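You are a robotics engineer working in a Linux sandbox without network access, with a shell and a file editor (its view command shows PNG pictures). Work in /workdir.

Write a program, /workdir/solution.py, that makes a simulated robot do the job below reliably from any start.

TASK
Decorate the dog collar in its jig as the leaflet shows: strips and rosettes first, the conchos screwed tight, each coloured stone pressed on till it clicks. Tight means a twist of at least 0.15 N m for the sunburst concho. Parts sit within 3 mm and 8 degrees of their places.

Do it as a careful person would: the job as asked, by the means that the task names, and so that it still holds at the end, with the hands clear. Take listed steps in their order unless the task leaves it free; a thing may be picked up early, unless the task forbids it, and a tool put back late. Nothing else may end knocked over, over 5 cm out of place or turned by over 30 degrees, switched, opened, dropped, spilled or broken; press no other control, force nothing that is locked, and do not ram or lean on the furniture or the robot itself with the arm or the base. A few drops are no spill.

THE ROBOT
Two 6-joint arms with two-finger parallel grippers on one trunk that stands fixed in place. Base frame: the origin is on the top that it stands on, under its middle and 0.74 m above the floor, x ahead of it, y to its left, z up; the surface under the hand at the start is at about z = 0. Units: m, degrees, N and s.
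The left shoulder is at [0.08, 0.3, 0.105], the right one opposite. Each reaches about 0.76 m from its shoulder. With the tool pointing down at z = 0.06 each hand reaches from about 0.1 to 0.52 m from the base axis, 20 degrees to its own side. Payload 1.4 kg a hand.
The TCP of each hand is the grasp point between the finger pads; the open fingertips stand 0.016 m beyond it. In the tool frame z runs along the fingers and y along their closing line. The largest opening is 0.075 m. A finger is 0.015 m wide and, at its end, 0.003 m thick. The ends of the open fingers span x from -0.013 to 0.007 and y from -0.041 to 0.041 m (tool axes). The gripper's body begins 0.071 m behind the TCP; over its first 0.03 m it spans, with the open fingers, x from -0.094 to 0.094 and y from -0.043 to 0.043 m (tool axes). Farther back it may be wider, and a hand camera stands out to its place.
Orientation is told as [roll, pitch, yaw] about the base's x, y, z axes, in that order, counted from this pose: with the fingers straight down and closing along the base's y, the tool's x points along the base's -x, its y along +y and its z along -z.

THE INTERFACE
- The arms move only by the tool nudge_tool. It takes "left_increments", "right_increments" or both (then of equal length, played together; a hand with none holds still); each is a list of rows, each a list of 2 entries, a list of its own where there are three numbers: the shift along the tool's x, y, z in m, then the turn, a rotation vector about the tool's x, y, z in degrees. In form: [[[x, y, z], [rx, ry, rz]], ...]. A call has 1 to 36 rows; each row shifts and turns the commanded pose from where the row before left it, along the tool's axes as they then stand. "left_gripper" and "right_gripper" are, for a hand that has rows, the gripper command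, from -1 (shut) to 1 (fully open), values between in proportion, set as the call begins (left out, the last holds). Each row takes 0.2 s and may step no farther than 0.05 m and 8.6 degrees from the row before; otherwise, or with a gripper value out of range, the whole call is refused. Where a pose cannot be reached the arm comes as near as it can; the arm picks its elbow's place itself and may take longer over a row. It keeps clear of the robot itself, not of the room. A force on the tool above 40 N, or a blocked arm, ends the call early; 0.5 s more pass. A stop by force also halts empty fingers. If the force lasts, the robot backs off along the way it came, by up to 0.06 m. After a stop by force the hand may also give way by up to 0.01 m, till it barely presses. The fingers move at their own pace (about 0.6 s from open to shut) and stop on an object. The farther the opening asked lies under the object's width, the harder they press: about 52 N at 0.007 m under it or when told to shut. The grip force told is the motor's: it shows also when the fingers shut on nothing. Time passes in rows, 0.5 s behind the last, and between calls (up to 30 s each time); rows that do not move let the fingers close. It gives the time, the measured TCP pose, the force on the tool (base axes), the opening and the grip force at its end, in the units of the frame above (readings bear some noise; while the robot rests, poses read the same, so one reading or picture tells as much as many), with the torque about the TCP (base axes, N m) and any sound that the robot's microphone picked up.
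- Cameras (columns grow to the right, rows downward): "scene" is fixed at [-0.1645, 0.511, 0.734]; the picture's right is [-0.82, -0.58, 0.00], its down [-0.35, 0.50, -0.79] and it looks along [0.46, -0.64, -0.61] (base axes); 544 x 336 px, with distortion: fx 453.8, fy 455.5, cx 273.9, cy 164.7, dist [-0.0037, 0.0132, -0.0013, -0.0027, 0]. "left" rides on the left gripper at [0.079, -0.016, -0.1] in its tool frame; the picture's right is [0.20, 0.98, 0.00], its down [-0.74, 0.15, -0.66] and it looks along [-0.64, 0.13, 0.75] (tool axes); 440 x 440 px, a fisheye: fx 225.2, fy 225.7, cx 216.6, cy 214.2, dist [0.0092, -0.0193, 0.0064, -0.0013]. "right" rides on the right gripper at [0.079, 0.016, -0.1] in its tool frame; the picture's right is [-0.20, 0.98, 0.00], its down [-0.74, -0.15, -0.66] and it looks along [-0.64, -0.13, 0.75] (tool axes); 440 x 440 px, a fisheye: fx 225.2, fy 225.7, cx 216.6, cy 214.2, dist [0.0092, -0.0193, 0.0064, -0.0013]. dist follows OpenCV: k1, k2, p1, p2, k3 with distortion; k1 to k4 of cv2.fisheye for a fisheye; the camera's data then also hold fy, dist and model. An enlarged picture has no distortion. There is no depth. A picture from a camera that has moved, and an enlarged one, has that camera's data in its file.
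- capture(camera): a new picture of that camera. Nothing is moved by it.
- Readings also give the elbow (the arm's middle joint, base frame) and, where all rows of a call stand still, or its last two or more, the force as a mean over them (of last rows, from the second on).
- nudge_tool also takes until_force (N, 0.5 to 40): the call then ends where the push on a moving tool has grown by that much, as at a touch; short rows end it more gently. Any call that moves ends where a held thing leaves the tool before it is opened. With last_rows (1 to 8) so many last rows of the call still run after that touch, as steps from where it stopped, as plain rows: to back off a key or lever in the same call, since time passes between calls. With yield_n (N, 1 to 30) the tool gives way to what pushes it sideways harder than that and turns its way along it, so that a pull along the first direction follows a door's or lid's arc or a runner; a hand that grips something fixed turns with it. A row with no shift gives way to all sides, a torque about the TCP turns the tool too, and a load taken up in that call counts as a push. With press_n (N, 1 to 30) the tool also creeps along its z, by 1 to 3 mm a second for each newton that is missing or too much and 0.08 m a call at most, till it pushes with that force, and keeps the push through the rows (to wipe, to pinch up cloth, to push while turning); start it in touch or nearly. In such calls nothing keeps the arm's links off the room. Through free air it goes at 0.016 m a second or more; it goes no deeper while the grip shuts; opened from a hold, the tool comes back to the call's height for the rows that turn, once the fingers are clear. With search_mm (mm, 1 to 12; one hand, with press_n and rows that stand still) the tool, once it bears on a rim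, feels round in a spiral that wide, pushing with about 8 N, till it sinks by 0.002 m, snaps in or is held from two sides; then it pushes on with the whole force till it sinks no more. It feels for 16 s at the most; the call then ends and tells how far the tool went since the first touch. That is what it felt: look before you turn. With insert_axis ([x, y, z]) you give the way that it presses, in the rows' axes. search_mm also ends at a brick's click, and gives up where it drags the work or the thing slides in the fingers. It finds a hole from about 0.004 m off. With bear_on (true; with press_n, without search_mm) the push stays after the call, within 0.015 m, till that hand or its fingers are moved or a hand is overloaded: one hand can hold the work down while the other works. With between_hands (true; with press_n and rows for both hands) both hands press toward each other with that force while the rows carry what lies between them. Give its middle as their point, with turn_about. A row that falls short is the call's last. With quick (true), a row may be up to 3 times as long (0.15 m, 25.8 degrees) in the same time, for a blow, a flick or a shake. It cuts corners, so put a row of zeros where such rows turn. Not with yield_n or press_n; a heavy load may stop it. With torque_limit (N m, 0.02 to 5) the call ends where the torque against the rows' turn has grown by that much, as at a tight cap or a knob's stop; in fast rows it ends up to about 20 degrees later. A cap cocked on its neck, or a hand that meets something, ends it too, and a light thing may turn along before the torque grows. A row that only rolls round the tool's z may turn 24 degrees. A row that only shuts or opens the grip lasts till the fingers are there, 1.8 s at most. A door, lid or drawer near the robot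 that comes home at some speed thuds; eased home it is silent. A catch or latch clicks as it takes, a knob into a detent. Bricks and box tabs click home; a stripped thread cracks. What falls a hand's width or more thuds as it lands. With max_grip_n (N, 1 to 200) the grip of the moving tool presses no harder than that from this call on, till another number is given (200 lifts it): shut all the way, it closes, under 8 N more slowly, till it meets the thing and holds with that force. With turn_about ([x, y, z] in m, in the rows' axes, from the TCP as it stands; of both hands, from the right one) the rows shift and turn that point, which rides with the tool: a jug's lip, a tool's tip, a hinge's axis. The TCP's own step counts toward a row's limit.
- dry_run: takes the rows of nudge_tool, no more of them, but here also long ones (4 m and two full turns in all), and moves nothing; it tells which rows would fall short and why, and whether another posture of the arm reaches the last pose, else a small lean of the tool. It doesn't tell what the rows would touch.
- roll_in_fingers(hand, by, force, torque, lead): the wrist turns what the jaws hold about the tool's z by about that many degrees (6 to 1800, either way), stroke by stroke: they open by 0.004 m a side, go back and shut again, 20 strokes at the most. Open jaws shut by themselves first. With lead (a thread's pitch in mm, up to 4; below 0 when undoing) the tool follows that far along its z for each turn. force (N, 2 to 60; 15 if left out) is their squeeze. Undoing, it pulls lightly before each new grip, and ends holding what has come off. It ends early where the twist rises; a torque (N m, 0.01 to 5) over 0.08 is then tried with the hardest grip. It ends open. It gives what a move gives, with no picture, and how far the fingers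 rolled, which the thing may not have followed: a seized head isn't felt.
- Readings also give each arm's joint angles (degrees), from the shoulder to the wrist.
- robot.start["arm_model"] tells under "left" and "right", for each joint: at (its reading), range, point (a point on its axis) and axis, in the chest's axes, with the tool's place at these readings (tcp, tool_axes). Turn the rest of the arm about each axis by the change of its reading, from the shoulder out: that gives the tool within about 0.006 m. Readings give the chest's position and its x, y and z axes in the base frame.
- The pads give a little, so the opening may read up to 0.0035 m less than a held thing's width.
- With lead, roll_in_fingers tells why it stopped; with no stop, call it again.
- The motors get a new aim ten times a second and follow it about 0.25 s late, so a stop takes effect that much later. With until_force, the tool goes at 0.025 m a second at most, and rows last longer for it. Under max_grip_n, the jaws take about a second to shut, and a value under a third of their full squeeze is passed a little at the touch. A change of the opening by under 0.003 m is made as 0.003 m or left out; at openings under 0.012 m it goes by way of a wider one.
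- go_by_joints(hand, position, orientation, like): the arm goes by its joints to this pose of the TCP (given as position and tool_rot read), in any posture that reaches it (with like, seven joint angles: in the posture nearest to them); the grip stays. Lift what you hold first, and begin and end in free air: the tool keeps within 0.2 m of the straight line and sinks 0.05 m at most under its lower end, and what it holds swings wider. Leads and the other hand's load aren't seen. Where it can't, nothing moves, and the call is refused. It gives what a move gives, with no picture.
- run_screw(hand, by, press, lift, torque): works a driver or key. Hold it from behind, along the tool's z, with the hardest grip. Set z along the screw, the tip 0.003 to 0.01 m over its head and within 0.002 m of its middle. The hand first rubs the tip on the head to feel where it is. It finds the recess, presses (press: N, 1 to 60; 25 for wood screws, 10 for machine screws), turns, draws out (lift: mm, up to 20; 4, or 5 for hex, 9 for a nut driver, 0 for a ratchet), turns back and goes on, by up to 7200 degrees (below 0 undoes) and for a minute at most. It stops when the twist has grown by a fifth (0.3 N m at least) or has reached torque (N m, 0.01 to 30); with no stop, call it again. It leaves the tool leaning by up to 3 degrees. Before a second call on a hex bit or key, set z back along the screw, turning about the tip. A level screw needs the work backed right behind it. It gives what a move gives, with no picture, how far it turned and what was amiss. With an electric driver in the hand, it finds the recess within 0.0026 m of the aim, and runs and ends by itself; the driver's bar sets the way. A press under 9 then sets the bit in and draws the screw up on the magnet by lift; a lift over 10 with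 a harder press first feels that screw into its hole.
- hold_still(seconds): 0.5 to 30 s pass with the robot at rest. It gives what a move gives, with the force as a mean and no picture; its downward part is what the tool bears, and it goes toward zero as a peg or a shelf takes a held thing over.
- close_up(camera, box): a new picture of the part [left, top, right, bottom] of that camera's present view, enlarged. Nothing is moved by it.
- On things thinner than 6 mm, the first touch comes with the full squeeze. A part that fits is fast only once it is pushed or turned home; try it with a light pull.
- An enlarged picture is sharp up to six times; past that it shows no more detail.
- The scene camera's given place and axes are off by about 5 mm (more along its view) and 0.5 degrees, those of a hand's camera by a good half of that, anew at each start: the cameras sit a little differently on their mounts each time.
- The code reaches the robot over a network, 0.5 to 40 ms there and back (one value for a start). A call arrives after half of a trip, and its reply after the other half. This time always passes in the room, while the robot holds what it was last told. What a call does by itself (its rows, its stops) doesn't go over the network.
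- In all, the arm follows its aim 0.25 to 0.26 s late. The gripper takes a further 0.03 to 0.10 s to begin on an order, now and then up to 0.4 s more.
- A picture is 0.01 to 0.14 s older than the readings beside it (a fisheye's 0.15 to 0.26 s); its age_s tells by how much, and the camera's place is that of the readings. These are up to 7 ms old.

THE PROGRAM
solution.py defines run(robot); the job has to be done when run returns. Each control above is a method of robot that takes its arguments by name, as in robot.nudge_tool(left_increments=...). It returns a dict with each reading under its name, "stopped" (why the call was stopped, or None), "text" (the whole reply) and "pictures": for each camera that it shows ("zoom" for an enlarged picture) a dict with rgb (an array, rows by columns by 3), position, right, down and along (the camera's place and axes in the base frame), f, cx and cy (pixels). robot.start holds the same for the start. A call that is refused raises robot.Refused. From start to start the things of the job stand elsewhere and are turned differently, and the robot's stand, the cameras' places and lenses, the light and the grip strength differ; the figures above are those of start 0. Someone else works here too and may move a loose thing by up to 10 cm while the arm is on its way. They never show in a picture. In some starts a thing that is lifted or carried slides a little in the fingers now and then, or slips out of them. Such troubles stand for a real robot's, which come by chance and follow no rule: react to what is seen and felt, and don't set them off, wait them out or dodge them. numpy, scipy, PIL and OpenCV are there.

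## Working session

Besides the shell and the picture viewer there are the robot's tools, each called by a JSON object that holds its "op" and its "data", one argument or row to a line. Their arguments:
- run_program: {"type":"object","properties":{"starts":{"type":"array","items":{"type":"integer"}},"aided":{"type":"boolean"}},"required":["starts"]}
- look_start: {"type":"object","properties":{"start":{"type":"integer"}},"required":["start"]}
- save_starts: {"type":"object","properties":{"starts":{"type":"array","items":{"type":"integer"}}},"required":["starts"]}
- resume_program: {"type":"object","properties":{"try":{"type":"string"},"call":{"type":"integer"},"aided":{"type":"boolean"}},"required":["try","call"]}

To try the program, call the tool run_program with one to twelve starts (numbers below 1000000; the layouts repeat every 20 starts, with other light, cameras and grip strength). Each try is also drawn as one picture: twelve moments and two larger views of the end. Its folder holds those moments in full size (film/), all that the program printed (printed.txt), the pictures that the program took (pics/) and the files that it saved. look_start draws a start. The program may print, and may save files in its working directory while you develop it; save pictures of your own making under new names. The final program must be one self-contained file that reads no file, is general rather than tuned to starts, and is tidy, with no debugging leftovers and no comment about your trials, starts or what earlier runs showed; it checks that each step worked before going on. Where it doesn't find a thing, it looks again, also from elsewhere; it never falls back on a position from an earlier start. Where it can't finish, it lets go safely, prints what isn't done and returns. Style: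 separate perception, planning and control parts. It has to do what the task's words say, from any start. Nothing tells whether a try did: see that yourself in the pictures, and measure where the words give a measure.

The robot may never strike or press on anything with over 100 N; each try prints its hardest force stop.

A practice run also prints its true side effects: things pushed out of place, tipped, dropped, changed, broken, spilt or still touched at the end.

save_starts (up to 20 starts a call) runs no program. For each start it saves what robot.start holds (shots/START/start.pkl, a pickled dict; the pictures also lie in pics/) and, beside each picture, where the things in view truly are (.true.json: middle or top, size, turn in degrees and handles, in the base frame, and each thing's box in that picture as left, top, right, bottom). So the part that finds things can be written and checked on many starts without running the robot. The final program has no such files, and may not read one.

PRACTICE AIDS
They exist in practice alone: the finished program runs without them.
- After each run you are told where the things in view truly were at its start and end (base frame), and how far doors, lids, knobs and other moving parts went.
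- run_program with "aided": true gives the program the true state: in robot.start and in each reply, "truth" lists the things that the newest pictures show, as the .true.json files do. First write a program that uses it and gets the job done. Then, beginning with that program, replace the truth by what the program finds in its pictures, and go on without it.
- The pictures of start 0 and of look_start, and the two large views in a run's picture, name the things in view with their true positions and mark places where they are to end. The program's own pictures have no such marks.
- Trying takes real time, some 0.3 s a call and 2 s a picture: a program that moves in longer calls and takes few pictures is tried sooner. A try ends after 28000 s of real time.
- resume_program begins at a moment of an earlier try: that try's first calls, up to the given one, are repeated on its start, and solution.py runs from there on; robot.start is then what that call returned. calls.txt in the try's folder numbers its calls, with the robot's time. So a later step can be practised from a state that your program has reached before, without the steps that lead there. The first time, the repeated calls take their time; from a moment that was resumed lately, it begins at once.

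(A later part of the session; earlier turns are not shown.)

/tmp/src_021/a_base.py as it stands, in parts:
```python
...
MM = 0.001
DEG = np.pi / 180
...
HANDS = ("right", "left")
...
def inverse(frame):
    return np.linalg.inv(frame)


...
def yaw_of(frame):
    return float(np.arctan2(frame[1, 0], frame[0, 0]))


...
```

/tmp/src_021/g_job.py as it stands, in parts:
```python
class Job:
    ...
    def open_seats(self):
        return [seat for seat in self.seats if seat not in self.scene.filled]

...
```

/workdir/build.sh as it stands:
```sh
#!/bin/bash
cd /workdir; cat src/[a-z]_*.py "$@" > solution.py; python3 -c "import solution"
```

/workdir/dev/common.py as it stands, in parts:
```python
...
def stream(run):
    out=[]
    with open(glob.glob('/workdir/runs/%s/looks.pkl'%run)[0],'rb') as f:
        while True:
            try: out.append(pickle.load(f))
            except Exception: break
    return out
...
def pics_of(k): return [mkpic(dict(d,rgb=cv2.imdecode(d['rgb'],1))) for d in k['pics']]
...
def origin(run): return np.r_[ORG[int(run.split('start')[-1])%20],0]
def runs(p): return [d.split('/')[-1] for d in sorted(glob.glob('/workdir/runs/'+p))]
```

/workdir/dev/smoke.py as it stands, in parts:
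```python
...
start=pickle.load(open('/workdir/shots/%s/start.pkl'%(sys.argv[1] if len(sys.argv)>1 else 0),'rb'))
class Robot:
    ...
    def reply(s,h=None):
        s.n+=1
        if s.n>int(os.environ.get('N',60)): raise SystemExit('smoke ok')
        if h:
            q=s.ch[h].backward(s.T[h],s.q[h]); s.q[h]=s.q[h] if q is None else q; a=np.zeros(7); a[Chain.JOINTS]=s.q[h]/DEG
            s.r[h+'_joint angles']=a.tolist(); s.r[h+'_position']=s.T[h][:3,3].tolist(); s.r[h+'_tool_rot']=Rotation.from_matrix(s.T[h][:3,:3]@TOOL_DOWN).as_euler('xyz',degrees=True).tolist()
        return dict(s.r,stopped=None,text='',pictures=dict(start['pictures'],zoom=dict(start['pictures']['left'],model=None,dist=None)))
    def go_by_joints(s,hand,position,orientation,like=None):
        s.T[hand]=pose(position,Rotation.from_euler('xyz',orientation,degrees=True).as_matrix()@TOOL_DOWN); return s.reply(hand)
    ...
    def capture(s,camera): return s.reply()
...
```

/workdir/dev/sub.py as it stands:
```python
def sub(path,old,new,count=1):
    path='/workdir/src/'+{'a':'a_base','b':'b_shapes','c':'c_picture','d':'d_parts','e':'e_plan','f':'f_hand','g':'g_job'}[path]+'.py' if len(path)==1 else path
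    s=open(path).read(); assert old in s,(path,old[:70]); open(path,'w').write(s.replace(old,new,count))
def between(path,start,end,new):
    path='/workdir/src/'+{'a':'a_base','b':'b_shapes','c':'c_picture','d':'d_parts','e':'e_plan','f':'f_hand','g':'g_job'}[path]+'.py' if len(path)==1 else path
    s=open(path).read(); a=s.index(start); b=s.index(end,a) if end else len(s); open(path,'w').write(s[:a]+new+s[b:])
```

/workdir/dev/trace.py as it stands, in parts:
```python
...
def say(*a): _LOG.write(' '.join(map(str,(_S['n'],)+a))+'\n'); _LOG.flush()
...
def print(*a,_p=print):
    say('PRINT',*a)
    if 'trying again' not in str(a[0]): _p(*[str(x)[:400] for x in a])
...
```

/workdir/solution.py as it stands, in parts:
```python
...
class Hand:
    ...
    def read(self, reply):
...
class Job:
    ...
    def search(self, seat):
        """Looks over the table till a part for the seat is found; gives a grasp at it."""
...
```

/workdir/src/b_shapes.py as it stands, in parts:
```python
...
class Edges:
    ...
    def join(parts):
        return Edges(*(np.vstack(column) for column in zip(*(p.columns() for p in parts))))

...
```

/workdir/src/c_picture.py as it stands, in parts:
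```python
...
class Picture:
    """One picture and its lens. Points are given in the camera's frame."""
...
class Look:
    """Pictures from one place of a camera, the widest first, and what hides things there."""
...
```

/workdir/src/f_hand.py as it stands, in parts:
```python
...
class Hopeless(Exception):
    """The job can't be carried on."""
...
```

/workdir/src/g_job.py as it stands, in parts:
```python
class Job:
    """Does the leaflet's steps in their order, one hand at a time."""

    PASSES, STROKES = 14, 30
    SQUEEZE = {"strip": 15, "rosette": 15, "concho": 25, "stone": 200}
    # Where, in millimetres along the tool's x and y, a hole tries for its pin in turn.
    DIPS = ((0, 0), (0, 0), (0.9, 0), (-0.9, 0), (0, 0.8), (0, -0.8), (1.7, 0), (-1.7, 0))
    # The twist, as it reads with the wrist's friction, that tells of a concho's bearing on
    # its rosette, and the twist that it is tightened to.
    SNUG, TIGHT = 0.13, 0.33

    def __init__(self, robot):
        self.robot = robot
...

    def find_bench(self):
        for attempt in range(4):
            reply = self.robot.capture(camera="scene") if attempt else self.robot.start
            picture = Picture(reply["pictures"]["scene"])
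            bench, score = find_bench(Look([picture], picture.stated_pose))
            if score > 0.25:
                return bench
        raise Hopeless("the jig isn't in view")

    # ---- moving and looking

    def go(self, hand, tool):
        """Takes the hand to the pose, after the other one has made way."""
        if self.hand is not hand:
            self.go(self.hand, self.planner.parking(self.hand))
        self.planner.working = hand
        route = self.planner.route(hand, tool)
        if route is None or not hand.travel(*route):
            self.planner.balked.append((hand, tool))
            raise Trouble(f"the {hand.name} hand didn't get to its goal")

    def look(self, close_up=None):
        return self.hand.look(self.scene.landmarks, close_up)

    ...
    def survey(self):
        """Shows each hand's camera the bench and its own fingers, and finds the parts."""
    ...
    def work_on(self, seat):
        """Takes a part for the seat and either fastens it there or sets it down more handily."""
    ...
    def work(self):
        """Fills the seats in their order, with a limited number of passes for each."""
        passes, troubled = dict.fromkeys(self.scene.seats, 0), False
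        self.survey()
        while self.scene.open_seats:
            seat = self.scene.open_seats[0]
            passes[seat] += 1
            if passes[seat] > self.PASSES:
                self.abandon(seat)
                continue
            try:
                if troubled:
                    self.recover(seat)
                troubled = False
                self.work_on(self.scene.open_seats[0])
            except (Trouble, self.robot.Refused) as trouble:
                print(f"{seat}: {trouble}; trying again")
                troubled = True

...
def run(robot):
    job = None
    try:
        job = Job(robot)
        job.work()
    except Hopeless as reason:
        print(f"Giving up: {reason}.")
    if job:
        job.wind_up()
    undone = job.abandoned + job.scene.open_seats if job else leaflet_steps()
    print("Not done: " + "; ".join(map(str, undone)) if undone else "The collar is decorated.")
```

```bash
cd /workdir/dev; cat > u5.py <<'EOF'
from common import *
for run in runs('030_*')+runs('028_*')[:6]:
    A=[k for k in stream(run) if k['tag']=='look'][:12]; o=origin(run); out=[]
    for k in A:
        tool=k['camera']@inverse(k['mount'])
        if tool[0,3]>0.06 or tool[2,3]<0.13: continue
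        p=pics_of(k)[0]; b,sc=find_bench(Look([p],p.stated_pose)); e=np.linalg.norm((b[:3,3]-o)[:2])/MM
        out.append('%s y%4.0f %.2f e%3.0f %3.0f'%(k['h'][0],(tool[1,3]+o[1])/MM,sc,e,yaw_of(b)/DEG))
    print(run[-3:],' | '.join(out))
EOF
python3 u5.py
```

```text
148 r y-339 0.50 e 12   0 | r y-182 0.70 e 20   0 | r y -19 0.68 e 14   0 | l y 131 0.53 e 23   4
150 r y-336 0.54 e 21  -4 | r y-186 0.61 e 30  -4 | r y -22 0.67 e 33  -4 | l y 147 0.46 e 15   2
151 r y-241 0.48 e 15   2 | r y -81 0.71 e 12   2 | l y  80 0.62 e  9   2 | l y 236 0.51 e 15   2
152 r y-243 0.51 e  5  -2 | r y -82 0.65 e  2  -2 | l y  68 0.62 e 22  -2 | l y 239 0.48 e 18  -2
153 r y-236 0.49 e  8   0 | r y -83 0.66 e 13   0 | l y  82 0.62 e  6   0 | l y 239 0.53 e  8   0
154 r y-298 0.47 e 16   4 | r y-135 0.59 e 20   2 | l y  23 0.61 e 15   0 | l y 189 0.52 e 15   0
155 r y-180 0.52 e  4   2 | r y -29 0.68 e  6   0 | l y 129 0.64 e 22   0 | l y 289 0.53 e 12   0
156 r y-388 0.50 e 17   0 | r y-235 0.58 e 21  -2 | r y -69 0.65 e 22  -2 | l y  90 0.47 e 18   2
159 r y-401 0.56 e 31  -4 | r y-232 0.63 e 23  -4 | r y -71 0.62 e 27  -4 | l y  71 0.46 e 14  -2
160 r y-339 0.38 e 27   4 | r y-181 0.69 e  5   4 | r y -23 0.70 e  7   4 | l y 149 0.45 e 26   2
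165 r y-452 0.44 e  4   0 | r y-282 0.67 e  4   0 | r y-124 0.72 e  0   0 | l y  23 0.53 e 22   2
166 r y-203 0.48 e  1   2 | r y -32 0.60 e 22   0 | l y 119 0.65 e  8   0 | l y 289 0.54 e  8   0
121 r y-181 0.44 e 13  -2 | r y -35 0.56 e 36  -2 | l y 146 0.56 e 10   0 | l y 291 0.55 e  4  -2
122 r y-292 0.49 e 17   6 | r y-133 0.63 e 14   4 | l y  19 0.58 e 14   0 | l y 187 0.48 e  6   0
123 r y-410 0.47 e 10  -2 | r y-229 0.68 e  8  -2 | r y -74 0.66 e 12  -2 | l y  87 0.47 e 21   2
124 r y-324 0.42 e 15   2 | r y-133 0.71 e 21   2 | r y  31 0.70 e 21   2 | l y 139 0.52 e 17   0
127 r y-239 0.51 e  9  -2 | r y -80 0.64 e  3  -2 | l y  80 0.63 e  0   0 | l y 238 0.49 e  0   0
129 r y-414 0.46 e 20  -4 | r y-231 0.66 e  9  -2 | r y -68 0.69 e 14  -2 | l y  69 0.50 e 16  -2
```

```bash
cd /workdir/dev && python3 - <<'EOF'
from sub import *
between('g','    def find_bench(self):','    # ---- moving and looking','''    def find_bench(self):
        """Seeks the jig with the scene camera and, if need be, from above with each hand's."""
        def sought(reply, camera):
            picture = Picture(reply["pictures"][camera])
            return find_bench(Look([picture], picture.stated_pose))

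        robot = self.robot
        found = [sought(robot.start, "scene")]
        for hand in HANDS:
            if max(score for _, score in found) < self.PLAIN_TO_SEE:
                x, y, z = robot.start[hand + "_position"]
                robot.go_by_joints(hand=hand, position=[0.25, y / 2, 0.15], orientation=[0, -3, 0])
                found += [sought(robot.capture(camera=name), name) for name in (hand, "scene")]
                robot.go_by_joints(hand=hand, position=[x - 0.03, y, z], orientation=[0, 0, 0])
        bench, score = max(found, key=lambda pair: pair[1])
        if score < 0.25:
            raise Hopeless("the jig isn't in view")
        return bench

''')
sub('g','''    PASSES, STROKES = 14, 30
''','''    PASSES, STROKES, PLAIN_TO_SEE = 14, 30, 0.35
''')
sub('g','''            except (Trouble, self.robot.Refused) as trouble:''','''            except (Trouble, ValueError, self.robot.Refused) as trouble:''')
sub('g','''    except Hopeless as reason:
        print(f"Giving up: {reason}.")''','''    except Exception as reason:
        # Whatever has ended the work, the hands still have to let go and get clear.
        print(f"Giving up: {reason}.")''')
EOF
cd .. && cat > dev/force.py <<'EOF'
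Job.PLAIN_TO_SEE=0.99
_fb=find_bench
def find_bench(look):
    b,s=_fb(look); say('BENCH',b[:3,3]/MM,round(yaw_of(b)/DEG),round(s,2))
    return b,(s if look.pictures[0].fisheye else 0.1)
def _work(j):
    j.survey(); j.work_on(j.scene.open_seats[0]); raise KeyError('test stop')
Job.work=_work
EOF
./build.sh dev/trace.py dev/force.py && N=40 python3 dev/smoke.py 0; sed -n '/^def run/,$p' src/g_job.py
```

```text
Giving up: the jig isn't in view.
Not done: the black strip +128 mm from the middle; the black strip -128 mm from the middle; the teal rosette +54 mm from the middle; the red rosette +0 mm from the middle; the teal rosette -54 mm from the middle; the silver concho +54 mm from the middle; the silver concho +0 mm from the middle; the silver concho -54 mm from the middle; the blue stone +160 mm from the middle; the red stone +128 mm 
calls 8 sim 0.0 real 2
def run(robot):
    job = None
    try:
        job = Job(robot)
        job.work()
    except Exception as reason:
        # Whatever has ended the work, the hands still have to let go and get clear.
        print(f"Giving up: {reason}.")
    if job:
        job.wind_up()
    undone = job.abandoned + job.scene.open_seats if job else leaflet_steps()
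    print("Not done: " + "; ".join(map(str, undone)) if undone else "The collar is decorated.")
```

{"op": "run_program", "data": {
  "starts": [146,145],
  "aided": true
}}

```text
start 146: the program ran to its end; ended at 131 s after 102 calls; force stops 0; side effects: none; picture: runs/031_start146/film.png
truly, at the start (base frame, m): leather overlay strip middle [0.375, 0.209, 0.018], turned -86.0 degrees; leather overlay strip middle [0.357, -0.07, 0.01], turned -99.0 degrees; leather rosette middle [0.325, 0.125, 0.018], turned -90.0 degrees; leather rosette middle [0.325, -0.165, 0.018], turned -90.0 degrees; leather rosette middle [0.325, 0.245, 0.018], turned -90.0 degrees; sunburst concho middle [0.431, 0.223, 0.005], turned -69.0 degrees; sunburst concho middle [0.292, -0.091, 0.01], turned 27.0 degrees; sunburst concho middle [0.359, -0.235, 0.005], turned -131.0 degrees; stone stud middle [0.433, -0.09, 0.006], turned 35.0 degrees; stone stud middle [0.395, 0.038, 0.014], turned -136.0 degrees; stone stud middle [0.284, 0.079, 0.006], turned -84.0 degrees; stone stud middle [0.408, -0.281, 0.006], turned -11.0 degrees; stone stud middle [0.376, 0.096, 0.014], turned -102.0 degrees; stone stud middle [0.452, -0.026, 0.006], turned 7.0 degrees; knurled pommel nut middle [0.365, 0.455, 0.011], turned 90.0 degrees; leather handle ring middle [0.29, 0.475, 0.007], turned -90.0 degrees
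truly, at the end (base frame, m): leather overlay strip middle [0.24, 0.178, 0.015], turned -90.0 degrees; leather overlay strip middle [0.357, -0.07, 0.01], turned -99.0 degrees; leather rosette middle [0.325, 0.125, 0.018], turned -90.0 degrees; leather rosette middle [0.325, -0.165, 0.018], turned -90.0 degrees; leather rosette middle [0.325, 0.245, 0.018], turned -90.0 degrees; sunburst concho middle [0.431, 0.223, 0.005], turned -69.0 degrees; sunburst concho middle [0.292, -0.091, 0.01], turned 27.0 degrees; sunburst concho middle [0.359, -0.235, 0.005], turned -131.0 degrees; stone stud middle [0.433, -0.09, 0.006], turned 35.0 degrees; stone stud middle [0.395, 0.038, 0.014], turned -136.0 degrees; stone stud middle [0.284, 0.079, 0.006], turned -84.0 degrees; stone stud middle [0.408, -0.281, 0.006], turned -11.0 degrees; stone stud middle [0.376, 0.096, 0.014], turned -102.0 degrees; stone stud middle [0.452, -0.026, 0.006], turned 7.0 degrees; leather handle ring middle [0.29, 0.475, 0.007], turned -90.0 degrees; leather handle ring middle [0.22, 0.485, 0.007], turned -90.0 degrees
Giving up: 'test stop'.
Not done: the black strip -128 mm from the middle; the teal rosette +54 mm from the middle; the red rosette +0 mm from the middle; the teal rosette -54 mm from the middle; the silver concho +54 mm from the middle; the silver concho +0 mm from the middle; the silver concho -54 mm from the middle; the blue stone +160 mm from the middle; the red stone +128 mm from the middle; the white stone +96 mm f
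calls 102 sim 131.2 real 205

start 145: the program ran to its end; ended at 143 s after 104 calls; force stops 0; side effects: none; picture: runs/031_start145/film.png
truly, at the start (base frame, m): leather overlay strip middle [0.335, -0.035, 0.018], turned -90.0 degrees; leather overlay strip middle [0.325, -0.384, 0.018], turned -85.0 degrees; leather rosette middle [0.275, -0.125, 0.018], turned -90.0 degrees; leather rosette middle [0.275, -0.415, 0.018], turned -90.0 degrees; leather rosette middle [0.275, -0.005, 0.018], turned -90.0 degrees; sunburst concho middle [0.318, -0.18, 0.013], turned 116.0 degrees; sunburst concho middle [0.248, -0.473, 0.005], turned -84.0 degrees; sunburst concho middle [0.406, -0.281, 0.005], turned 155.0 degrees; stone stud middle [0.281, -0.233, 0.014], turned -134.0 degrees; stone stud middle [0.369, -0.206, 0.01], turned 28.0 degrees; stone stud middle [0.406, -0.215, 0.006], turned -4.0 degrees; stone stud middle [0.241, -0.245, 0.006], turned -144.0 degrees; stone stud middle [0.413, -0.113, 0.006], turned -177.0 degrees; stone stud middle [0.357, -0.485, 0.006], turned 59.0 degrees; steel butt ring middle [0.32, 0.28, 0.005], turned -90.0 degrees; knurled pommel nut middle [0.315, 0.205, 0.011], turned 90.0 degrees
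truly, at the end (base frame, m): leather overlay strip middle [0.335, -0.035, 0.018], turned -90.0 degrees; leather overlay strip middle [0.19, -0.073, 0.015], turned -90.0 degrees; leather rosette middle [0.275, -0.125, 0.018], turned -90.0 degrees; leather rosette middle [0.275, -0.415, 0.018], turned -90.0 degrees; leather rosette middle [0.275, -0.005, 0.018], turned -90.0 degrees; sunburst concho middle [0.318, -0.18, 0.013], turned 116.0 degrees; sunburst concho middle [0.248, -0.473, 0.005], turned -84.0 degrees; sunburst concho middle [0.406, -0.281, 0.005], turned 155.0 degrees; stone stud middle [0.281, -0.233, 0.014], turned -134.0 degrees; stone stud middle [0.369, -0.206, 0.01], turned 28.0 degrees; stone stud middle [0.406, -0.215, 0.006], turned -4.0 degrees; stone stud middle [0.241, -0.245, 0.006], turned -144.0 degrees; stone stud middle [0.413, -0.113, 0.006], turned -177.0 degrees; stone stud middle [0.357, -0.485, 0.006], turned 59.0 degrees; leather handle ring middle [0.25, 0.295, 0.007], turned -90.0 degrees; leather handle ring middle [0.24, 0.225, 0.007], turned -90.0 degrees
Giving up: 'test stop'.
Not done: the black strip -128 mm from the middle; the teal rosette +54 mm from the middle; the red rosette +0 mm from the middle; the teal rosette -54 mm from the middle; the silver concho +54 mm from the middle; the silver concho +0 mm from the middle; the silver concho -54 mm from the middle; the blue stone +160 mm from the middle; the red stone +128 mm from the middle; the white stone +96 mm f
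calls 104 sim 142.7 real 217
```

```bash
cd /workdir && grep -h BENCH runs/031_*/verbose.txt; ./build.sh && python3 - <<'EOF'
import ast,re,collections
s=open('solution.py').read(); t=ast.parse(s)
use=collections.Counter()
for n in ast.walk(t):
    if isinstance(n,ast.Name) and isinstance(n.ctx,ast.Load): use[n.id]+=1
    if isinstance(n,ast.Attribute) and isinstance(n.ctx,ast.Load): use[n.attr]+=1
defs=set()
for n in ast.walk(t):
    if isinstance(n,(ast.FunctionDef,ast.ClassDef)): defs.add(n.name)
    if isinstance(n,ast.Name) and isinstance(n.ctx,ast.Store): defs.add(n.id)
    if isinstance(n,ast.Attribute) and isinstance(n.ctx,ast.Store): defs.add(n.attr)
    if isinstance(n,ast.alias): defs.add((n.asname or n.name))
print('unused:',sorted(d for d in defs if not use[d] and not d.startswith('__')))
for f in ast.walk(t):
    if isinstance(f,ast.FunctionDef):
        loads={n.id for n in ast.walk(f) if isinstance(n,ast.Name) and isinstance(n.ctx,ast.Load)}
        un=[a.arg for a in f.args.args if a.arg not in loads and a.arg not in('self','cls','_')]
        un+=[n.id for n in ast.walk(f) if isinstance(n,ast.Name) and isinstance(n.ctx,ast.Store) and n.id not in loads and n.id!='_']
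        if un: print(f.name,f.lineno,un)
print(len(s.split('\n')),'lines; longest',max(map(len,s.split('\n'))))
print([l for l in s.split('\n') if re.search(r'open\(|truth|pickle|print\(',l)])
EOF
N=40 python3 dev/smoke.py 0
```

```text
0 BENCH [ 194.0 -192.0    0.0] 0 0.63
2 BENCH [ 182.0 -200.0    0.0] 0 0.68
3 BENCH [ 194.0 -192.0    0.0] 0 0.68
6 BENCH [ 191.6 -190.4    0.0] 2 0.43
7 BENCH [ 194.0 -192.0    0.0] 0 0.65
0 BENCH [242.0  48.0   0.0] 0 0.75
2 BENCH [238.0  52.0   0.0] 0 0.57
3 BENCH [242.0  48.0   0.0] 0 0.67
6 BENCH [242.0  52.0   0.0] 0 0.63
7 BENCH [242.0  44.0   0.0] 0 0.53
unused: ['_']
edges 521 ['up']
edges 612 ['up']
edges 644 ['up']
2587 lines; longest 100
['                print(f"{seat}: {trouble}; trying again")', '        print(f"Giving up: {reason}.")', '    print("Not done: " + "; ".join(map(str, undone)) if undone else "The collar is decorated.")']
smoke ok
```

```bash
cd /workdir && ls && ./build.sh && wc -l solution.py && md5sum solution.py && python3 -c "import ast;ast.parse(open('solution.py').read())" && grep -n "open(\|pickle\|truth" solution.py | head
```

```text
build.sh
dev
looks.pkl
mont.py
pics
runs
shots
solution.py
src
start0
truth20.txt
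verbose.txt
2586 solution.py
813402eab8160753c25bd9395b5242d9  solution.py
```

{"op": "run_program", "data": {
  "starts": [200,201,202,203,204,205,206,207,208,209]
}}

```text
start 200: the program ran to its end; ended at 2071 s after 844 calls; force stops 0; side effects: none; picture: runs/032_start200/film.png
truly, at the start (base frame, m): leather overlay strip middle [0.34, 0.042, 0.018], turned -87.0 degrees; leather overlay strip middle [0.346, -0.282, 0.018], turned -90.0 degrees; leather rosette middle [0.275, -0.025, 0.018], turned -90.0 degrees; leather rosette middle [0.275, -0.315, 0.018], turned -90.0 degrees; leather rosette middle [0.275, 0.095, 0.018], turned -90.0 degrees; sunburst concho middle [0.257, 0.239, 0.005], turned 98.0 degrees; sunburst concho middle [0.235, -0.425, 0.005], turned -144.0 degrees; sunburst concho middle [0.255, -0.162, 0.013], turned 159.0 degrees; stone stud middle [0.309, -0.374, 0.006], turned -79.0 degrees; stone stud middle [0.384, -0.301, 0.006], turned -111.0 degrees; stone stud middle [0.285, -0.231, 0.014], turned -171.0 degrees; stone stud middle [0.398, -0.194, 0.006], turned -45.0 degrees; stone stud middle [0.39, -0.012, 0.006], turned 142.0 degrees; stone stud middle [0.315, 0.143, 0.01], turned 160.0 degrees; knurled pommel nut middle [0.315, 0.305, 0.011], turned 90.0 degrees; steel butt ring middle [0.32, 0.38, 0.005], turned -90.0 degrees
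truly, at the end (base frame, m): leather overlay strip middle [0.189, -0.228, 0.015], turned -90.0 degrees; leather overlay strip middle [0.189, 0.028, 0.015], turned -91.0 degrees; leather rosette middle [0.189, -0.046, 0.015], turned -90.0 degrees; leather rosette middle [0.19, -0.1, 0.015], turned -89.0 degrees; leather rosette middle [0.189, -0.154, 0.015], turned -89.0 degrees; sunburst concho middle [0.19, -0.154, 0.022], turned -60.0 degrees; sunburst concho middle [0.19, -0.1, 0.022], turned 14.0 degrees; sunburst concho middle [0.19, -0.046, 0.022], turned -44.0 degrees; stone stud middle [0.19, 0.06, 0.023], turned -81.0 degrees; stone stud middle [0.19, 0.028, 0.023], turned -107.0 degrees; stone stud middle [0.19, -0.004, 0.023], turned -167.0 degrees; stone stud middle [0.19, -0.196, 0.023], turned -45.0 degrees; stone stud middle [0.189, -0.228, 0.023], turned 143.0 degrees; stone stud middle [0.189, -0.26, 0.023], turned 109.0 degrees; leather handle ring middle [0.25, 0.395, 0.007], turned -90.0 degrees; leather handle ring middle [0.24, 0.325, 0.007], turned -90.0 degrees
The collar is decorated.

start 201: the program ran to its end; ended at 1733 s after 745 calls; force stops 0; side effects: none; picture: runs/032_start201/film.png
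truly, at the start (base frame, m): leather overlay strip middle [0.395, 0.209, 0.018], turned -94.0 degrees; leather overlay strip middle [0.385, -0.135, 0.018], turned -90.0 degrees; leather rosette middle [0.325, 0.125, 0.018], turned -90.0 degrees; leather rosette middle [0.325, -0.165, 0.018], turned -90.0 degrees; leather rosette middle [0.325, 0.245, 0.018], turned -90.0 degrees; sunburst concho middle [0.332, 0.358, 0.005], turned 3.0 degrees; sunburst concho middle [0.456, -0.218, 0.005], turned -40.0 degrees; sunburst concho middle [0.448, -0.139, 0.005], turned -163.0 degrees; stone stud middle [0.348, -0.026, 0.014], turned 173.0 degrees; stone stud middle [0.303, -0.083, 0.014], turned -3.0 degrees; stone stud middle [0.351, -0.283, 0.006], turned 166.0 degrees; stone stud middle [0.426, -0.051, 0.006], turned 78.0 degrees; stone stud middle [0.156, 0.174, 0.006], turned -171.0 degrees; stone stud middle [0.44, -0.011, 0.006], turned 160.0 degrees; knurled pommel nut middle [0.365, 0.455, 0.011], turned 90.0 degrees; leather handle ring middle [0.29, 0.475, 0.007], turned -90.0 degrees
truly, at the end (base frame, m): leather overlay strip middle [0.24, 0.177, 0.015], turned -90.0 degrees; leather overlay strip middle [0.24, -0.079, 0.015], turned -90.0 degrees; leather rosette middle [0.239, 0.104, 0.015], turned -68.0 degrees; leather rosette middle [0.24, 0.05, 0.015], turned -90.0 degrees; leather rosette middle [0.24, -0.005, 0.015], turned -46.0 degrees; sunburst concho middle [0.239, 0.103, 0.022], turned 30.0 degrees; sunburst concho middle [0.239, 0.049, 0.022], turned 74.0 degrees; sunburst concho middle [0.239, -0.005, 0.022], turned -78.0 degrees; stone stud middle [0.239, 0.209, 0.023], turned 172.0 degrees; stone stud middle [0.239, -0.079,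 0.023], turned -3.0 degrees; stone stud middle [0.239, 0.145, 0.023], turned 136.0 degrees; stone stud middle [0.239, -0.047, 0.023], turned 77.0 degrees; stone stud middle [0.239, 0.177, 0.023], turned -170.0 degrees; stone stud middle [0.239, -0.111, 0.023], turned 161.0 degrees; leather handle ring middle [0.29, 0.475, 0.007], turned -90.0 degrees; leather handle ring middle [0.22, 0.485, 0.007], turned -90.0 degrees
The collar is decorated.

start 202: the program ran to its end; ended at 2078 s after 896 calls; force stops 0; side effects: none; picture: runs/032_start202/film.png
truly, at the start (base frame, m): leather overlay strip middle [0.383, 0.051, 0.014], turned -82.0 degrees; leather overlay strip middle [0.379, -0.234, 0.018], turned -83.0 degrees; leather rosette middle [0.325, 0.025, 0.018], turned -90.0 degrees; leather rosette middle [0.325, -0.265, 0.018], turned -90.0 degrees; leather rosette middle [0.325, 0.145, 0.018], turned -90.0 degrees; sunburst concho middle [0.333, 0.258, 0.005], turned -148.0 degrees; sunburst concho middle [0.341, -0.075, 0.013], turned -30.0 degrees; sunburst concho middle [0.336, -0.14, 0.013], turned -87.0 degrees; stone stud middle [0.289, -0.219, 0.006], turned 2.0 degrees; stone stud middle [0.36, -0.031, 0.014], turned -167.0 degrees; stone stud middle [0.453, 0.016, 0.006], turned -134.0 degrees; stone stud middle [0.46, 0.156, 0.006], turned 47.0 degrees; stone stud middle [0.445, -0.225, 0.006], turned -60.0 degrees; stone stud middle [0.344, -0.339, 0.006], turned 151.0 degrees; knurled pommel nut middle [0.365, 0.355, 0.011], turned 90.0 degrees; leather handle ring middle [0.29, 0.375, 0.007], turned -90.0 degrees
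truly, at the end (base frame, m): leather overlay strip middle [0.24, 0.077, 0.015], turned -90.0 degrees; leather overlay strip middle [0.239, -0.179, 0.015], turned -90.0 degrees; leather rosette middle [0.239, -0.104, 0.015], turned -135.0 degrees; leather rosette middle [0.239, -0.05, 0.015], turned -90.0 degrees; leather rosette middle [0.24, 0.004, 0.015], turned -90.0 degrees; sunburst concho middle [0.239, -0.104, 0.022], turned 89.0 degrees; sunburst concho middle [0.239, 0.004, 0.022], turned 167.0 degrees; sunburst concho middle [0.239, -0.05, 0.022], turned -1.0 degrees; stone stud middle [0.239, -0.21, 0.023], turned 3.0 degrees; stone stud middle [0.239, 0.078, 0.023], turned -167.0 degrees; stone stud middle [0.239, -0.146, 0.023], turned -136.0 degrees; stone stud middle [0.239, 0.046, 0.023], turned 47.0 degrees; stone stud middle [0.239, -0.178, 0.023], turned -60.0 degrees; stone stud middle [0.239, 0.11, 0.023], turned 151.0 degrees; dog collar middle [0.239, -0.062, 0.015], turned -90.0 degrees; maul leaflet middle [0.584, 0.57, 0.133], turned -90.0 degrees
the blue stone -160 mm from the middle: the black strip -128 mm from the middle isn't seen in its place; trying again
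The collar is decorated.

start 203: the program ran to its end; ended at 2045 s after 874 calls; force stops 0; side effects: none; picture: runs/032_start203/film.png
truly, at the start (base frame, m): leather overlay strip middle [0.334, 0.009, 0.018], turned -89.0 degrees; leather overlay strip middle [0.337, -0.335, 0.018], turned -82.0 degrees; leather rosette middle [0.275, -0.075, 0.018], turned -90.0 degrees; leather rosette middle [0.275, -0.365, 0.018], turned -90.0 degrees; leather rosette middle [0.275, 0.045, 0.018], turned -90.0 degrees; sunburst concho middle [0.395, -0.036, 0.005], turned -111.0 degrees; sunburst concho middle [0.306, -0.461, 0.005], turned 116.0 degrees; sunburst concho middle [0.381, -0.226, 0.005], turned 68.0 degrees; stone stud middle [0.134, -0.032, 0.006], turned -23.0 degrees; stone stud middle [0.306, -0.134, 0.014], turned 160.0 degrees; stone stud middle [0.266, -0.234, 0.014], turned -159.0 degrees; stone stud middle [0.412, 0.076, 0.006], turned 159.0 degrees; stone stud middle [0.303, -0.249, 0.014], turned 28.0 degrees; stone stud middle [0.398, -0.097, 0.006], turned 107.0 degrees; knurled pommel nut middle [0.315, 0.255, 0.011], turned 90.0 degrees; steel butt ring middle [0.32, 0.33, 0.005], turned -90.0 degrees
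truly, at the end (base frame, m): leather overlay strip middle [0.191, -0.022, 0.015], turned -90.0 degrees; leather overlay strip middle [0.19, -0.278, 0.015], turned -90.0 degrees; leather rosette middle [0.19, -0.095, 0.015], turned 0.0 degrees; leather rosette middle [0.19, -0.15, 0.015], turned -90.0 degrees; leather rosette middle [0.191, -0.204, 0.015], turned -112.0 degrees; sunburst concho middle [0.19, -0.204, 0.022], turned 177.0 degrees; sunburst concho middle [0.19, -0.15, 0.022], turned -161.0 degrees; sunburst concho middle [0.19, -0.096, 0.022], turned -132.0 degrees; stone stud middle [0.19, 0.01, 0.023], turned -20.0 degrees; stone stud middle [0.19, -0.022, 0.023], turned 159.0 degrees; stone stud middle [0.19, -0.054, 0.023], turned -158.0 degrees; stone stud middle [0.19, -0.246, 0.023], turned 163.0 degrees; stone stud middle [0.19, -0.278, 0.023], turned 28.0 degrees; stone stud middle [0.191, -0.31, 0.023], turned 108.0 degrees; dog collar middle [0.19, -0.162, 0.015], turned -90.0 degrees; collar leaflet middle [0.535, -0.232, 0.133], turned -89.0 degrees
The collar is decorated.

start 204: the program ran to its end; ended at 1840 s after 756 calls; force stops 0; side effects: none; picture: runs/032_start204/film.png
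truly, at the start (base frame, m): leather overlay strip middle [0.397, 0.115, 0.018], turned -90.0 degrees; leather overlay strip middle [0.354, -0.151, 0.01], turned -97.0 degrees; leather rosette middle [0.325, 0.025, 0.018], turned -90.0 degrees; leather rosette middle [0.325, -0.265, 0.018], turned -90.0 degrees; leather rosette middle [0.325, 0.145, 0.018], turned -90.0 degrees; sunburst concho middle [0.275, 0.232, 0.005], turned 3.0 degrees; sunburst concho middle [0.455, -0.256, 0.005], turned -155.0 degrees; sunburst concho middle [0.451, -0.32, 0.005], turned -149.0 degrees; stone stud middle [0.36, -0.055, 0.014], turned 130.0 degrees; stone stud middle [0.444, 0.07, 0.006], turned 74.0 degrees; stone stud middle [0.451, 0.032, 0.006], turned -84.0 degrees; stone stud middle [0.434, -0.136, 0.006], turned -174.0 degrees; stone stud middle [0.343, 0.239, 0.006], turned -106.0 degrees; stone stud middle [0.152, -0.105, 0.006], turned -76.0 degrees; knurled pommel nut middle [0.365, 0.355, 0.011], turned 90.0 degrees; leather handle ring middle [0.29, 0.375, 0.007], turned -90.0 degrees
truly, at the end (base frame, m): leather overlay strip middle [0.24, 0.077, 0.015], turned -90.0 degrees; leather overlay strip middle [0.239, -0.179, 0.015], turned -90.0 degrees; leather rosette middle [0.239, -0.105, 0.015], turned -137.0 degrees; leather rosette middle [0.24, -0.05, 0.015], turned -92.0 degrees; leather rosette middle [0.24, 0.004, 0.015], turned -90.0 degrees; sunburst concho middle [0.239, 0.003, 0.022], turned 21.0 degrees; sunburst concho middle [0.239, -0.105, 0.022], turned -75.0 degrees; sunburst concho middle [0.239, -0.051, 0.022], turned -76.0 degrees; stone stud middle [0.239, -0.211, 0.023], turned 129.0 degrees; stone stud middle [0.239, -0.179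, 0.023], turned 74.0 degrees; stone stud middle [0.239, -0.147, 0.023], turned -117.0 degrees; stone stud middle [0.239, 0.045, 0.023], turned -173.0 degrees; stone stud middle [0.239, 0.077, 0.023], turned -106.0 degrees; stone stud middle [0.239, 0.109, 0.023], turned -76.0 degrees; leather handle ring middle [0.29, 0.375, 0.007], turned -90.0 degrees; leather handle ring middle [0.22, 0.385, 0.007], turned -90.0 degrees
The collar is decorated.

start 205: the program ran to its end; ended at 2367 s after 1024 calls; force stops 0; side effects: none; picture: runs/032_start205/film.png
truly, at the start (base frame, m): leather overlay strip middle [0.335, -0.035, 0.018], turned -90.0 degrees; leather overlay strip middle [0.325, -0.384, 0.018], turned -85.0 degrees; leather rosette middle [0.275, -0.125, 0.018], turned -90.0 degrees; leather rosette middle [0.275, -0.415, 0.018], turned -90.0 degrees; leather rosette middle [0.275, -0.005, 0.018], turned -90.0 degrees; sunburst concho middle [0.318, -0.18, 0.013], turned 116.0 degrees; sunburst concho middle [0.248, -0.473, 0.005], turned -84.0 degrees; sunburst concho middle [0.406, -0.281, 0.005], turned 155.0 degrees; stone stud middle [0.281, -0.233, 0.014], turned -134.0 degrees; stone stud middle [0.369, -0.206, 0.01], turned 28.0 degrees; stone stud middle [0.406, -0.215, 0.006], turned -4.0 degrees; stone stud middle [0.241, -0.245, 0.006], turned -144.0 degrees; stone stud middle [0.413, -0.113, 0.006], turned -177.0 degrees; stone stud middle [0.357, -0.485, 0.006], turned 59.0 degrees; steel butt ring middle [0.32, 0.28, 0.005], turned -90.0 degrees; knurled pommel nut middle [0.315, 0.205, 0.011], turned 90.0 degrees
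truly, at the end (base frame, m): leather overlay strip middle [0.189, -0.328, 0.015], turned -90.0 degrees; leather overlay strip middle [0.19, -0.072, 0.015], turned -90.0 degrees; leather rosette middle [0.19, -0.254, 0.015], turned -90.0 degrees; leather rosette middle [0.19, -0.199, 0.015], turned -113.0 degrees; leather rosette middle [0.19, -0.145, 0.015], turned -91.0 degrees; sunburst concho middle [0.19, -0.146, 0.022], turned -61.0 degrees; sunburst concho middle [0.19, -0.254, 0.022], turned -162.0 degrees; sunburst concho middle [0.19, -0.2, 0.022], turned 101.0 degrees; stone stud middle [0.19, -0.04, 0.023], turned -134.0 degrees; stone stud middle [0.19, -0.328, 0.023], turned 17.0 degrees; stone stud middle [0.19, -0.104, 0.023], turned -2.0 degrees; stone stud middle [0.19, -0.296, 0.023], turned 172.0 degrees; stone stud middle [0.19, -0.072, 0.023], turned -177.0 degrees; stone stud middle [0.19, -0.36, 0.023], turned 59.0 degrees; leather handle ring middle [0.25, 0.295, 0.007], turned -90.0 degrees; leather handle ring middle [0.24, 0.225, 0.007], turned -90.0 degrees
The collar is decorated.

start 206: the program ran to its end; ended at 2901 s after 1077 calls; force stops 0; side effects: none; picture: runs/032_start206/film.png
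truly, at the start (base frame, m): leather overlay strip middle [0.375, 0.209, 0.018], turned -86.0 degrees; leather overlay strip middle [0.357, -0.07, 0.01], turned -99.0 degrees; leather rosette middle [0.325, 0.125, 0.018], turned -90.0 degrees; leather rosette middle [0.325, -0.165, 0.018], turned -90.0 degrees; leather rosette middle [0.325, 0.245, 0.018], turned -90.0 degrees; sunburst concho middle [0.431, 0.223, 0.005], turned -69.0 degrees; sunburst concho middle [0.292, -0.091, 0.01], turned 27.0 degrees; sunburst concho middle [0.359, -0.235, 0.005], turned -131.0 degrees; stone stud middle [0.433, -0.09, 0.006], turned 35.0 degrees; stone stud middle [0.395, 0.038, 0.014], turned -136.0 degrees; stone stud middle [0.284, 0.079, 0.006], turned -84.0 degrees; stone stud middle [0.408, -0.281, 0.006], turned -11.0 degrees; stone stud middle [0.376, 0.096, 0.014], turned -102.0 degrees; stone stud middle [0.452, -0.026, 0.006], turned 7.0 degrees; knurled pommel nut middle [0.365, 0.455, 0.011], turned 90.0 degrees; leather handle ring middle [0.29, 0.475, 0.007], turned -90.0 degrees
truly, at the end (base frame, m): leather overlay strip middle [0.239, 0.177, 0.015], turned -90.0 degrees; leather overlay strip middle [0.239, -0.079, 0.015], turned -90.0 degrees; leather rosette middle [0.239, 0.104, 0.015], turned -67.0 degrees; leather rosette middle [0.24, 0.049, 0.015], turned -89.0 degrees; leather rosette middle [0.24, -0.005, 0.015], turned -134.0 degrees; sunburst concho middle [0.24, 0.103, 0.022], turned -8.0 degrees; sunburst concho middle [0.24, -0.005, 0.022], turned 176.0 degrees; sunburst concho middle [0.24, 0.049, 0.022], turned 29.0 degrees; stone stud middle [0.24, -0.111, 0.023], turned 36.0 degrees; stone stud middle [0.24, -0.079, 0.023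], turned -136.0 degrees; stone stud middle [0.328, 0.067, 0.014], turned -55.0 degrees; stone stud middle [0.239, 0.145, 0.023], turned -40.0 degrees; stone stud middle [0.239, 0.177, 0.023], turned -100.0 degrees; stone stud middle [0.239, 0.209, 0.023], turned 6.0 degrees; leather handle ring middle [0.29, 0.475, 0.007], turned -90.0 degrees; knurled pommel nut middle [0.365, 0.455, 0.011], turned 90.0 degrees
the white stone -96 mm from the middle: the stone doesn't lie as it seemed to; trying again
the white stone -96 mm from the middle: the stone doesn't lie as it seemed to; trying again
the white stone -96 mm from the middle: the stone doesn't lie as it seemed to; trying again
the white stone -96 mm from the middle: the stone doesn't lie as it seemed to; trying again
the white stone -96 mm from the middle: the stone doesn't lie as it seemed to; trying again
the white stone -96 mm from the middle: the stone doesn't lie as it seemed to; trying again
the white stone -96 mm from the middle: the stone doesn't lie as it seemed to; trying again
the white stone -96 mm from the middle: the stone doesn't lie as it seemed to; trying again
the white stone -96 mm from the middle: the stone doesn't lie as it seemed to; trying again
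the white stone -96 mm from the middle: the stone doesn't lie as it seemed to; trying again
the white stone -96 mm from the middle: the stone doesn't lie as it seemed to; trying again
the white stone -96 mm from the middle: the stone doesn't lie as it seemed to; trying again
the white stone -96 mm from the middle: the stone doesn't lie as it seemed to; trying again
Not done: the white stone -96 mm from the middle

start 207: the program ran to its end; ended at 1853 s after 766 calls; force stops 0; side effects: none; picture: runs/032_start207/film.png
truly, at the start (base frame, m): leather overlay strip middle [0.335, 0.165, 0.018], turned -90.0 degrees; leather overlay strip middle [0.335, -0.073, 0.01], turned -92.0 degrees; leather rosette middle [0.275, 0.075, 0.018], turned -90.0 degrees; leather rosette middle [0.275, -0.215, 0.018], turned -90.0 degrees; leather rosette middle [0.275, 0.195, 0.018], turned -90.0 degrees; sunburst concho middle [0.256, -0.046, 0.013], turned 176.0 degrees; sunburst concho middle [0.236, -0.344, 0.005], turned -37.0 degrees; stone stud middle [0.399, -0.227, 0.006], turned 16.0 degrees; stone stud middle [0.393, 0.158, 0.006], turned 1.0 degrees; stone stud middle [0.378, -0.102, 0.006], turned 158.0 degrees; stone stud middle [0.401, 0.047, 0.006], turned -50.0 degrees; stone stud middle [0.243, 0.263, 0.006], turned 116.0 degrees; stone stud middle [0.256, -0.15, 0.014], turned -147.0 degrees; knurled pommel nut middle [0.315, 0.405, 0.011], turned 90.0 degrees; steel butt ring middle [0.32, 0.48, 0.005], turned -90.0 degrees; leather handle ring middle [0.24, 0.425, 0.007], turned -90.0 degrees
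truly, at the end (base frame, m): leather overlay strip middle [0.189, 0.127, 0.015], turned -90.0 degrees; leather overlay strip middle [0.189, -0.128, 0.015], turned -90.0 degrees; leather rosette middle [0.19, 0.054, 0.015], turned -90.0 degrees; leather rosette middle [0.189, 0.0, 0.015], turned -90.0 degrees; leather rosette middle [0.19, -0.054, 0.015], turned -136.0 degrees; sunburst concho middle [0.189, 0.0, 0.022], turned 153.0 degrees; sunburst concho middle [0.189, 0.054, 0.022], turned -17.0 degrees; sunburst concho middle [0.189, -0.054, 0.022], turned 132.0 degrees; stone stud middle [0.189, -0.16, 0.023], turned 16.0 degrees; stone stud middle [0.189, -0.128, 0.023], turned 61.0 degrees; stone stud middle [0.19, 0.096, 0.023], turned 160.0 degrees; stone stud middle [0.189, -0.096, 0.023], turned -51.0 degrees; stone stud middle [0.19, 0.128, 0.023], turned 116.0 degrees; stone stud middle [0.19, 0.16, 0.023], turned -163.0 degrees; knurled pommel nut middle [0.315, 0.405, 0.011], turned 90.0 degrees; dog collar middle [0.189, -0.012, 0.015], turned -90.0 degrees
The collar is decorated.

start 208: the program ran to its end; ended at 1884 s after 781 calls; force stops 0; side effects: none; picture: runs/032_start208/film.png
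truly, at the start (base frame, m): leather overlay strip middle [0.337, 0.062, 0.018], turned -86.0 degrees; leather overlay strip middle [0.337, -0.283, 0.018], turned -87.0 degrees; leather rosette middle [0.275, -0.025, 0.018], turned -90.0 degrees; leather rosette middle [0.275, -0.315, 0.018], turned -90.0 degrees; leather rosette middle [0.275, 0.095, 0.018], turned -90.0 degrees; sunburst concho middle [0.137, 0.187, 0.005], turned -102.0 degrees; sunburst concho middle [0.398, -0.281, 0.005], turned 53.0 degrees; sunburst concho middle [0.295, -0.43, 0.005], turned -9.0 degrees; stone stud middle [0.407, -0.067, 0.006], turned 59.0 degrees; stone stud middle [0.392, -0.126, 0.006], turned -86.0 degrees; stone stud middle [0.296, -0.188, 0.014], turned 171.0 degrees; stone stud middle [0.315, -0.11, 0.014], turned -177.0 degrees; stone stud middle [0.404, 0.016, 0.006], turned -138.0 degrees; stone stud middle [0.236, -0.118, 0.006], turned 113.0 degrees; knurled pommel nut middle [0.315, 0.305, 0.011], turned 90.0 degrees; steel butt ring middle [0.32, 0.38, 0.005], turned -90.0 degrees
truly, at the end (base frame, m): leather overlay strip middle [0.191, 0.028, 0.015], turned -90.0 degrees; leather overlay strip middle [0.191, -0.228, 0.015], turned -89.0 degrees; leather rosette middle [0.191, -0.046, 0.015], turned 0.0 degrees; leather rosette middle [0.19, -0.101, 0.015], turned -111.0 degrees; leather rosette middle [0.19, -0.154, 0.015], turned -91.0 degrees; sunburst concho middle [0.19, -0.1, 0.022], turned -71.0 degrees; sunburst concho middle [0.19, -0.154, 0.022], turned -168.0 degrees; sunburst concho middle [0.19, -0.046, 0.022], turned 148.0 degrees; stone stud middle [0.19, -0.26, 0.023], turned 59.0 degrees; stone stud middle [0.191, 0.028, 0.023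], turned -85.0 degrees; stone stud middle [0.19, -0.196, 0.023], turned 170.0 degrees; stone stud middle [0.191, -0.004, 0.023], turned -176.0 degrees; stone stud middle [0.19, -0.228, 0.023], turned -138.0 degrees; stone stud middle [0.191, 0.06, 0.023], turned 110.0 degrees; leather handle ring middle [0.24, 0.325, 0.007], turned -90.0 degrees; leather handle ring middle [0.25, 0.395, 0.007], turned -90.0 degrees
The collar is decorated.

start 209: the program ran to its end; ended at 1763 s after 747 calls; force stops 0; side effects: none; picture: runs/032_start209/film.png
truly, at the start (base frame, m): leather overlay strip middle [0.384, -0.008, 0.017], turned -87.0 degrees; leather overlay strip middle [0.386, -0.281, 0.015], turned -92.0 degrees; leather rosette middle [0.325, -0.075, 0.018], turned -90.0 degrees; leather rosette middle [0.325, -0.365, 0.018], turned -90.0 degrees; leather rosette middle [0.325, 0.045, 0.018], turned -90.0 degrees; sunburst concho middle [0.404, -0.099, 0.013], turned -105.0 degrees; sunburst concho middle [0.452, -0.209, 0.005], turned 85.0 degrees; sunburst concho middle [0.303, -0.167, 0.013], turned -136.0 degrees; stone stud middle [0.174, -0.145, 0.006], turned -178.0 degrees; stone stud middle [0.347, -0.252, 0.014], turned -11.0 degrees; stone stud middle [0.446, -0.296, 0.006], turned -23.0 degrees; stone stud middle [0.193, -0.448, 0.006], turned -27.0 degrees; stone stud middle [0.429, -0.441, 0.006], turned -71.0 degrees; stone stud middle [0.368, -0.145, 0.014], turned -163.0 degrees; knurled pommel nut middle [0.365, 0.255, 0.011], turned 90.0 degrees; steel butt ring middle [0.37, 0.33, 0.005], turned -90.0 degrees
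truly, at the end (base frame, m): leather overlay strip middle [0.239, -0.279, 0.015], turned -90.0 degrees; leather overlay strip middle [0.239, -0.023, 0.015], turned -90.0 degrees; leather rosette middle [0.239, -0.098, 0.015], turned -91.0 degrees; leather rosette middle [0.239, -0.151, 0.015], turned -113.0 degrees; leather rosette middle [0.239, -0.205, 0.015], turned -46.0 degrees; sunburst concho middle [0.239, -0.151, 0.022], turned -47.0 degrees; sunburst concho middle [0.239, -0.205, 0.022], turned 138.0 degrees; sunburst concho middle [0.239, -0.097, 0.022], turned -17.0 degrees; stone stud middle [0.239, 0.009, 0.023], turned -178.0 degrees; stone stud middle [0.239, -0.023, 0.023], turned -11.0 degrees; stone stud middle [0.239, -0.247, 0.023], turned -24.0 degrees; stone stud middle [0.239, -0.055, 0.023], turned -28.0 degrees; stone stud middle [0.239, -0.279, 0.023], turned -69.0 degrees; stone stud middle [0.239, -0.311, 0.023], turned -163.0 degrees; tapered brass ferrule middle [0.225, 0.355, 0.008], turned -90.0 degrees; leather handle ring middle [0.22, 0.285, 0.007], turned -90.0 degrees
The collar is decorated.
```

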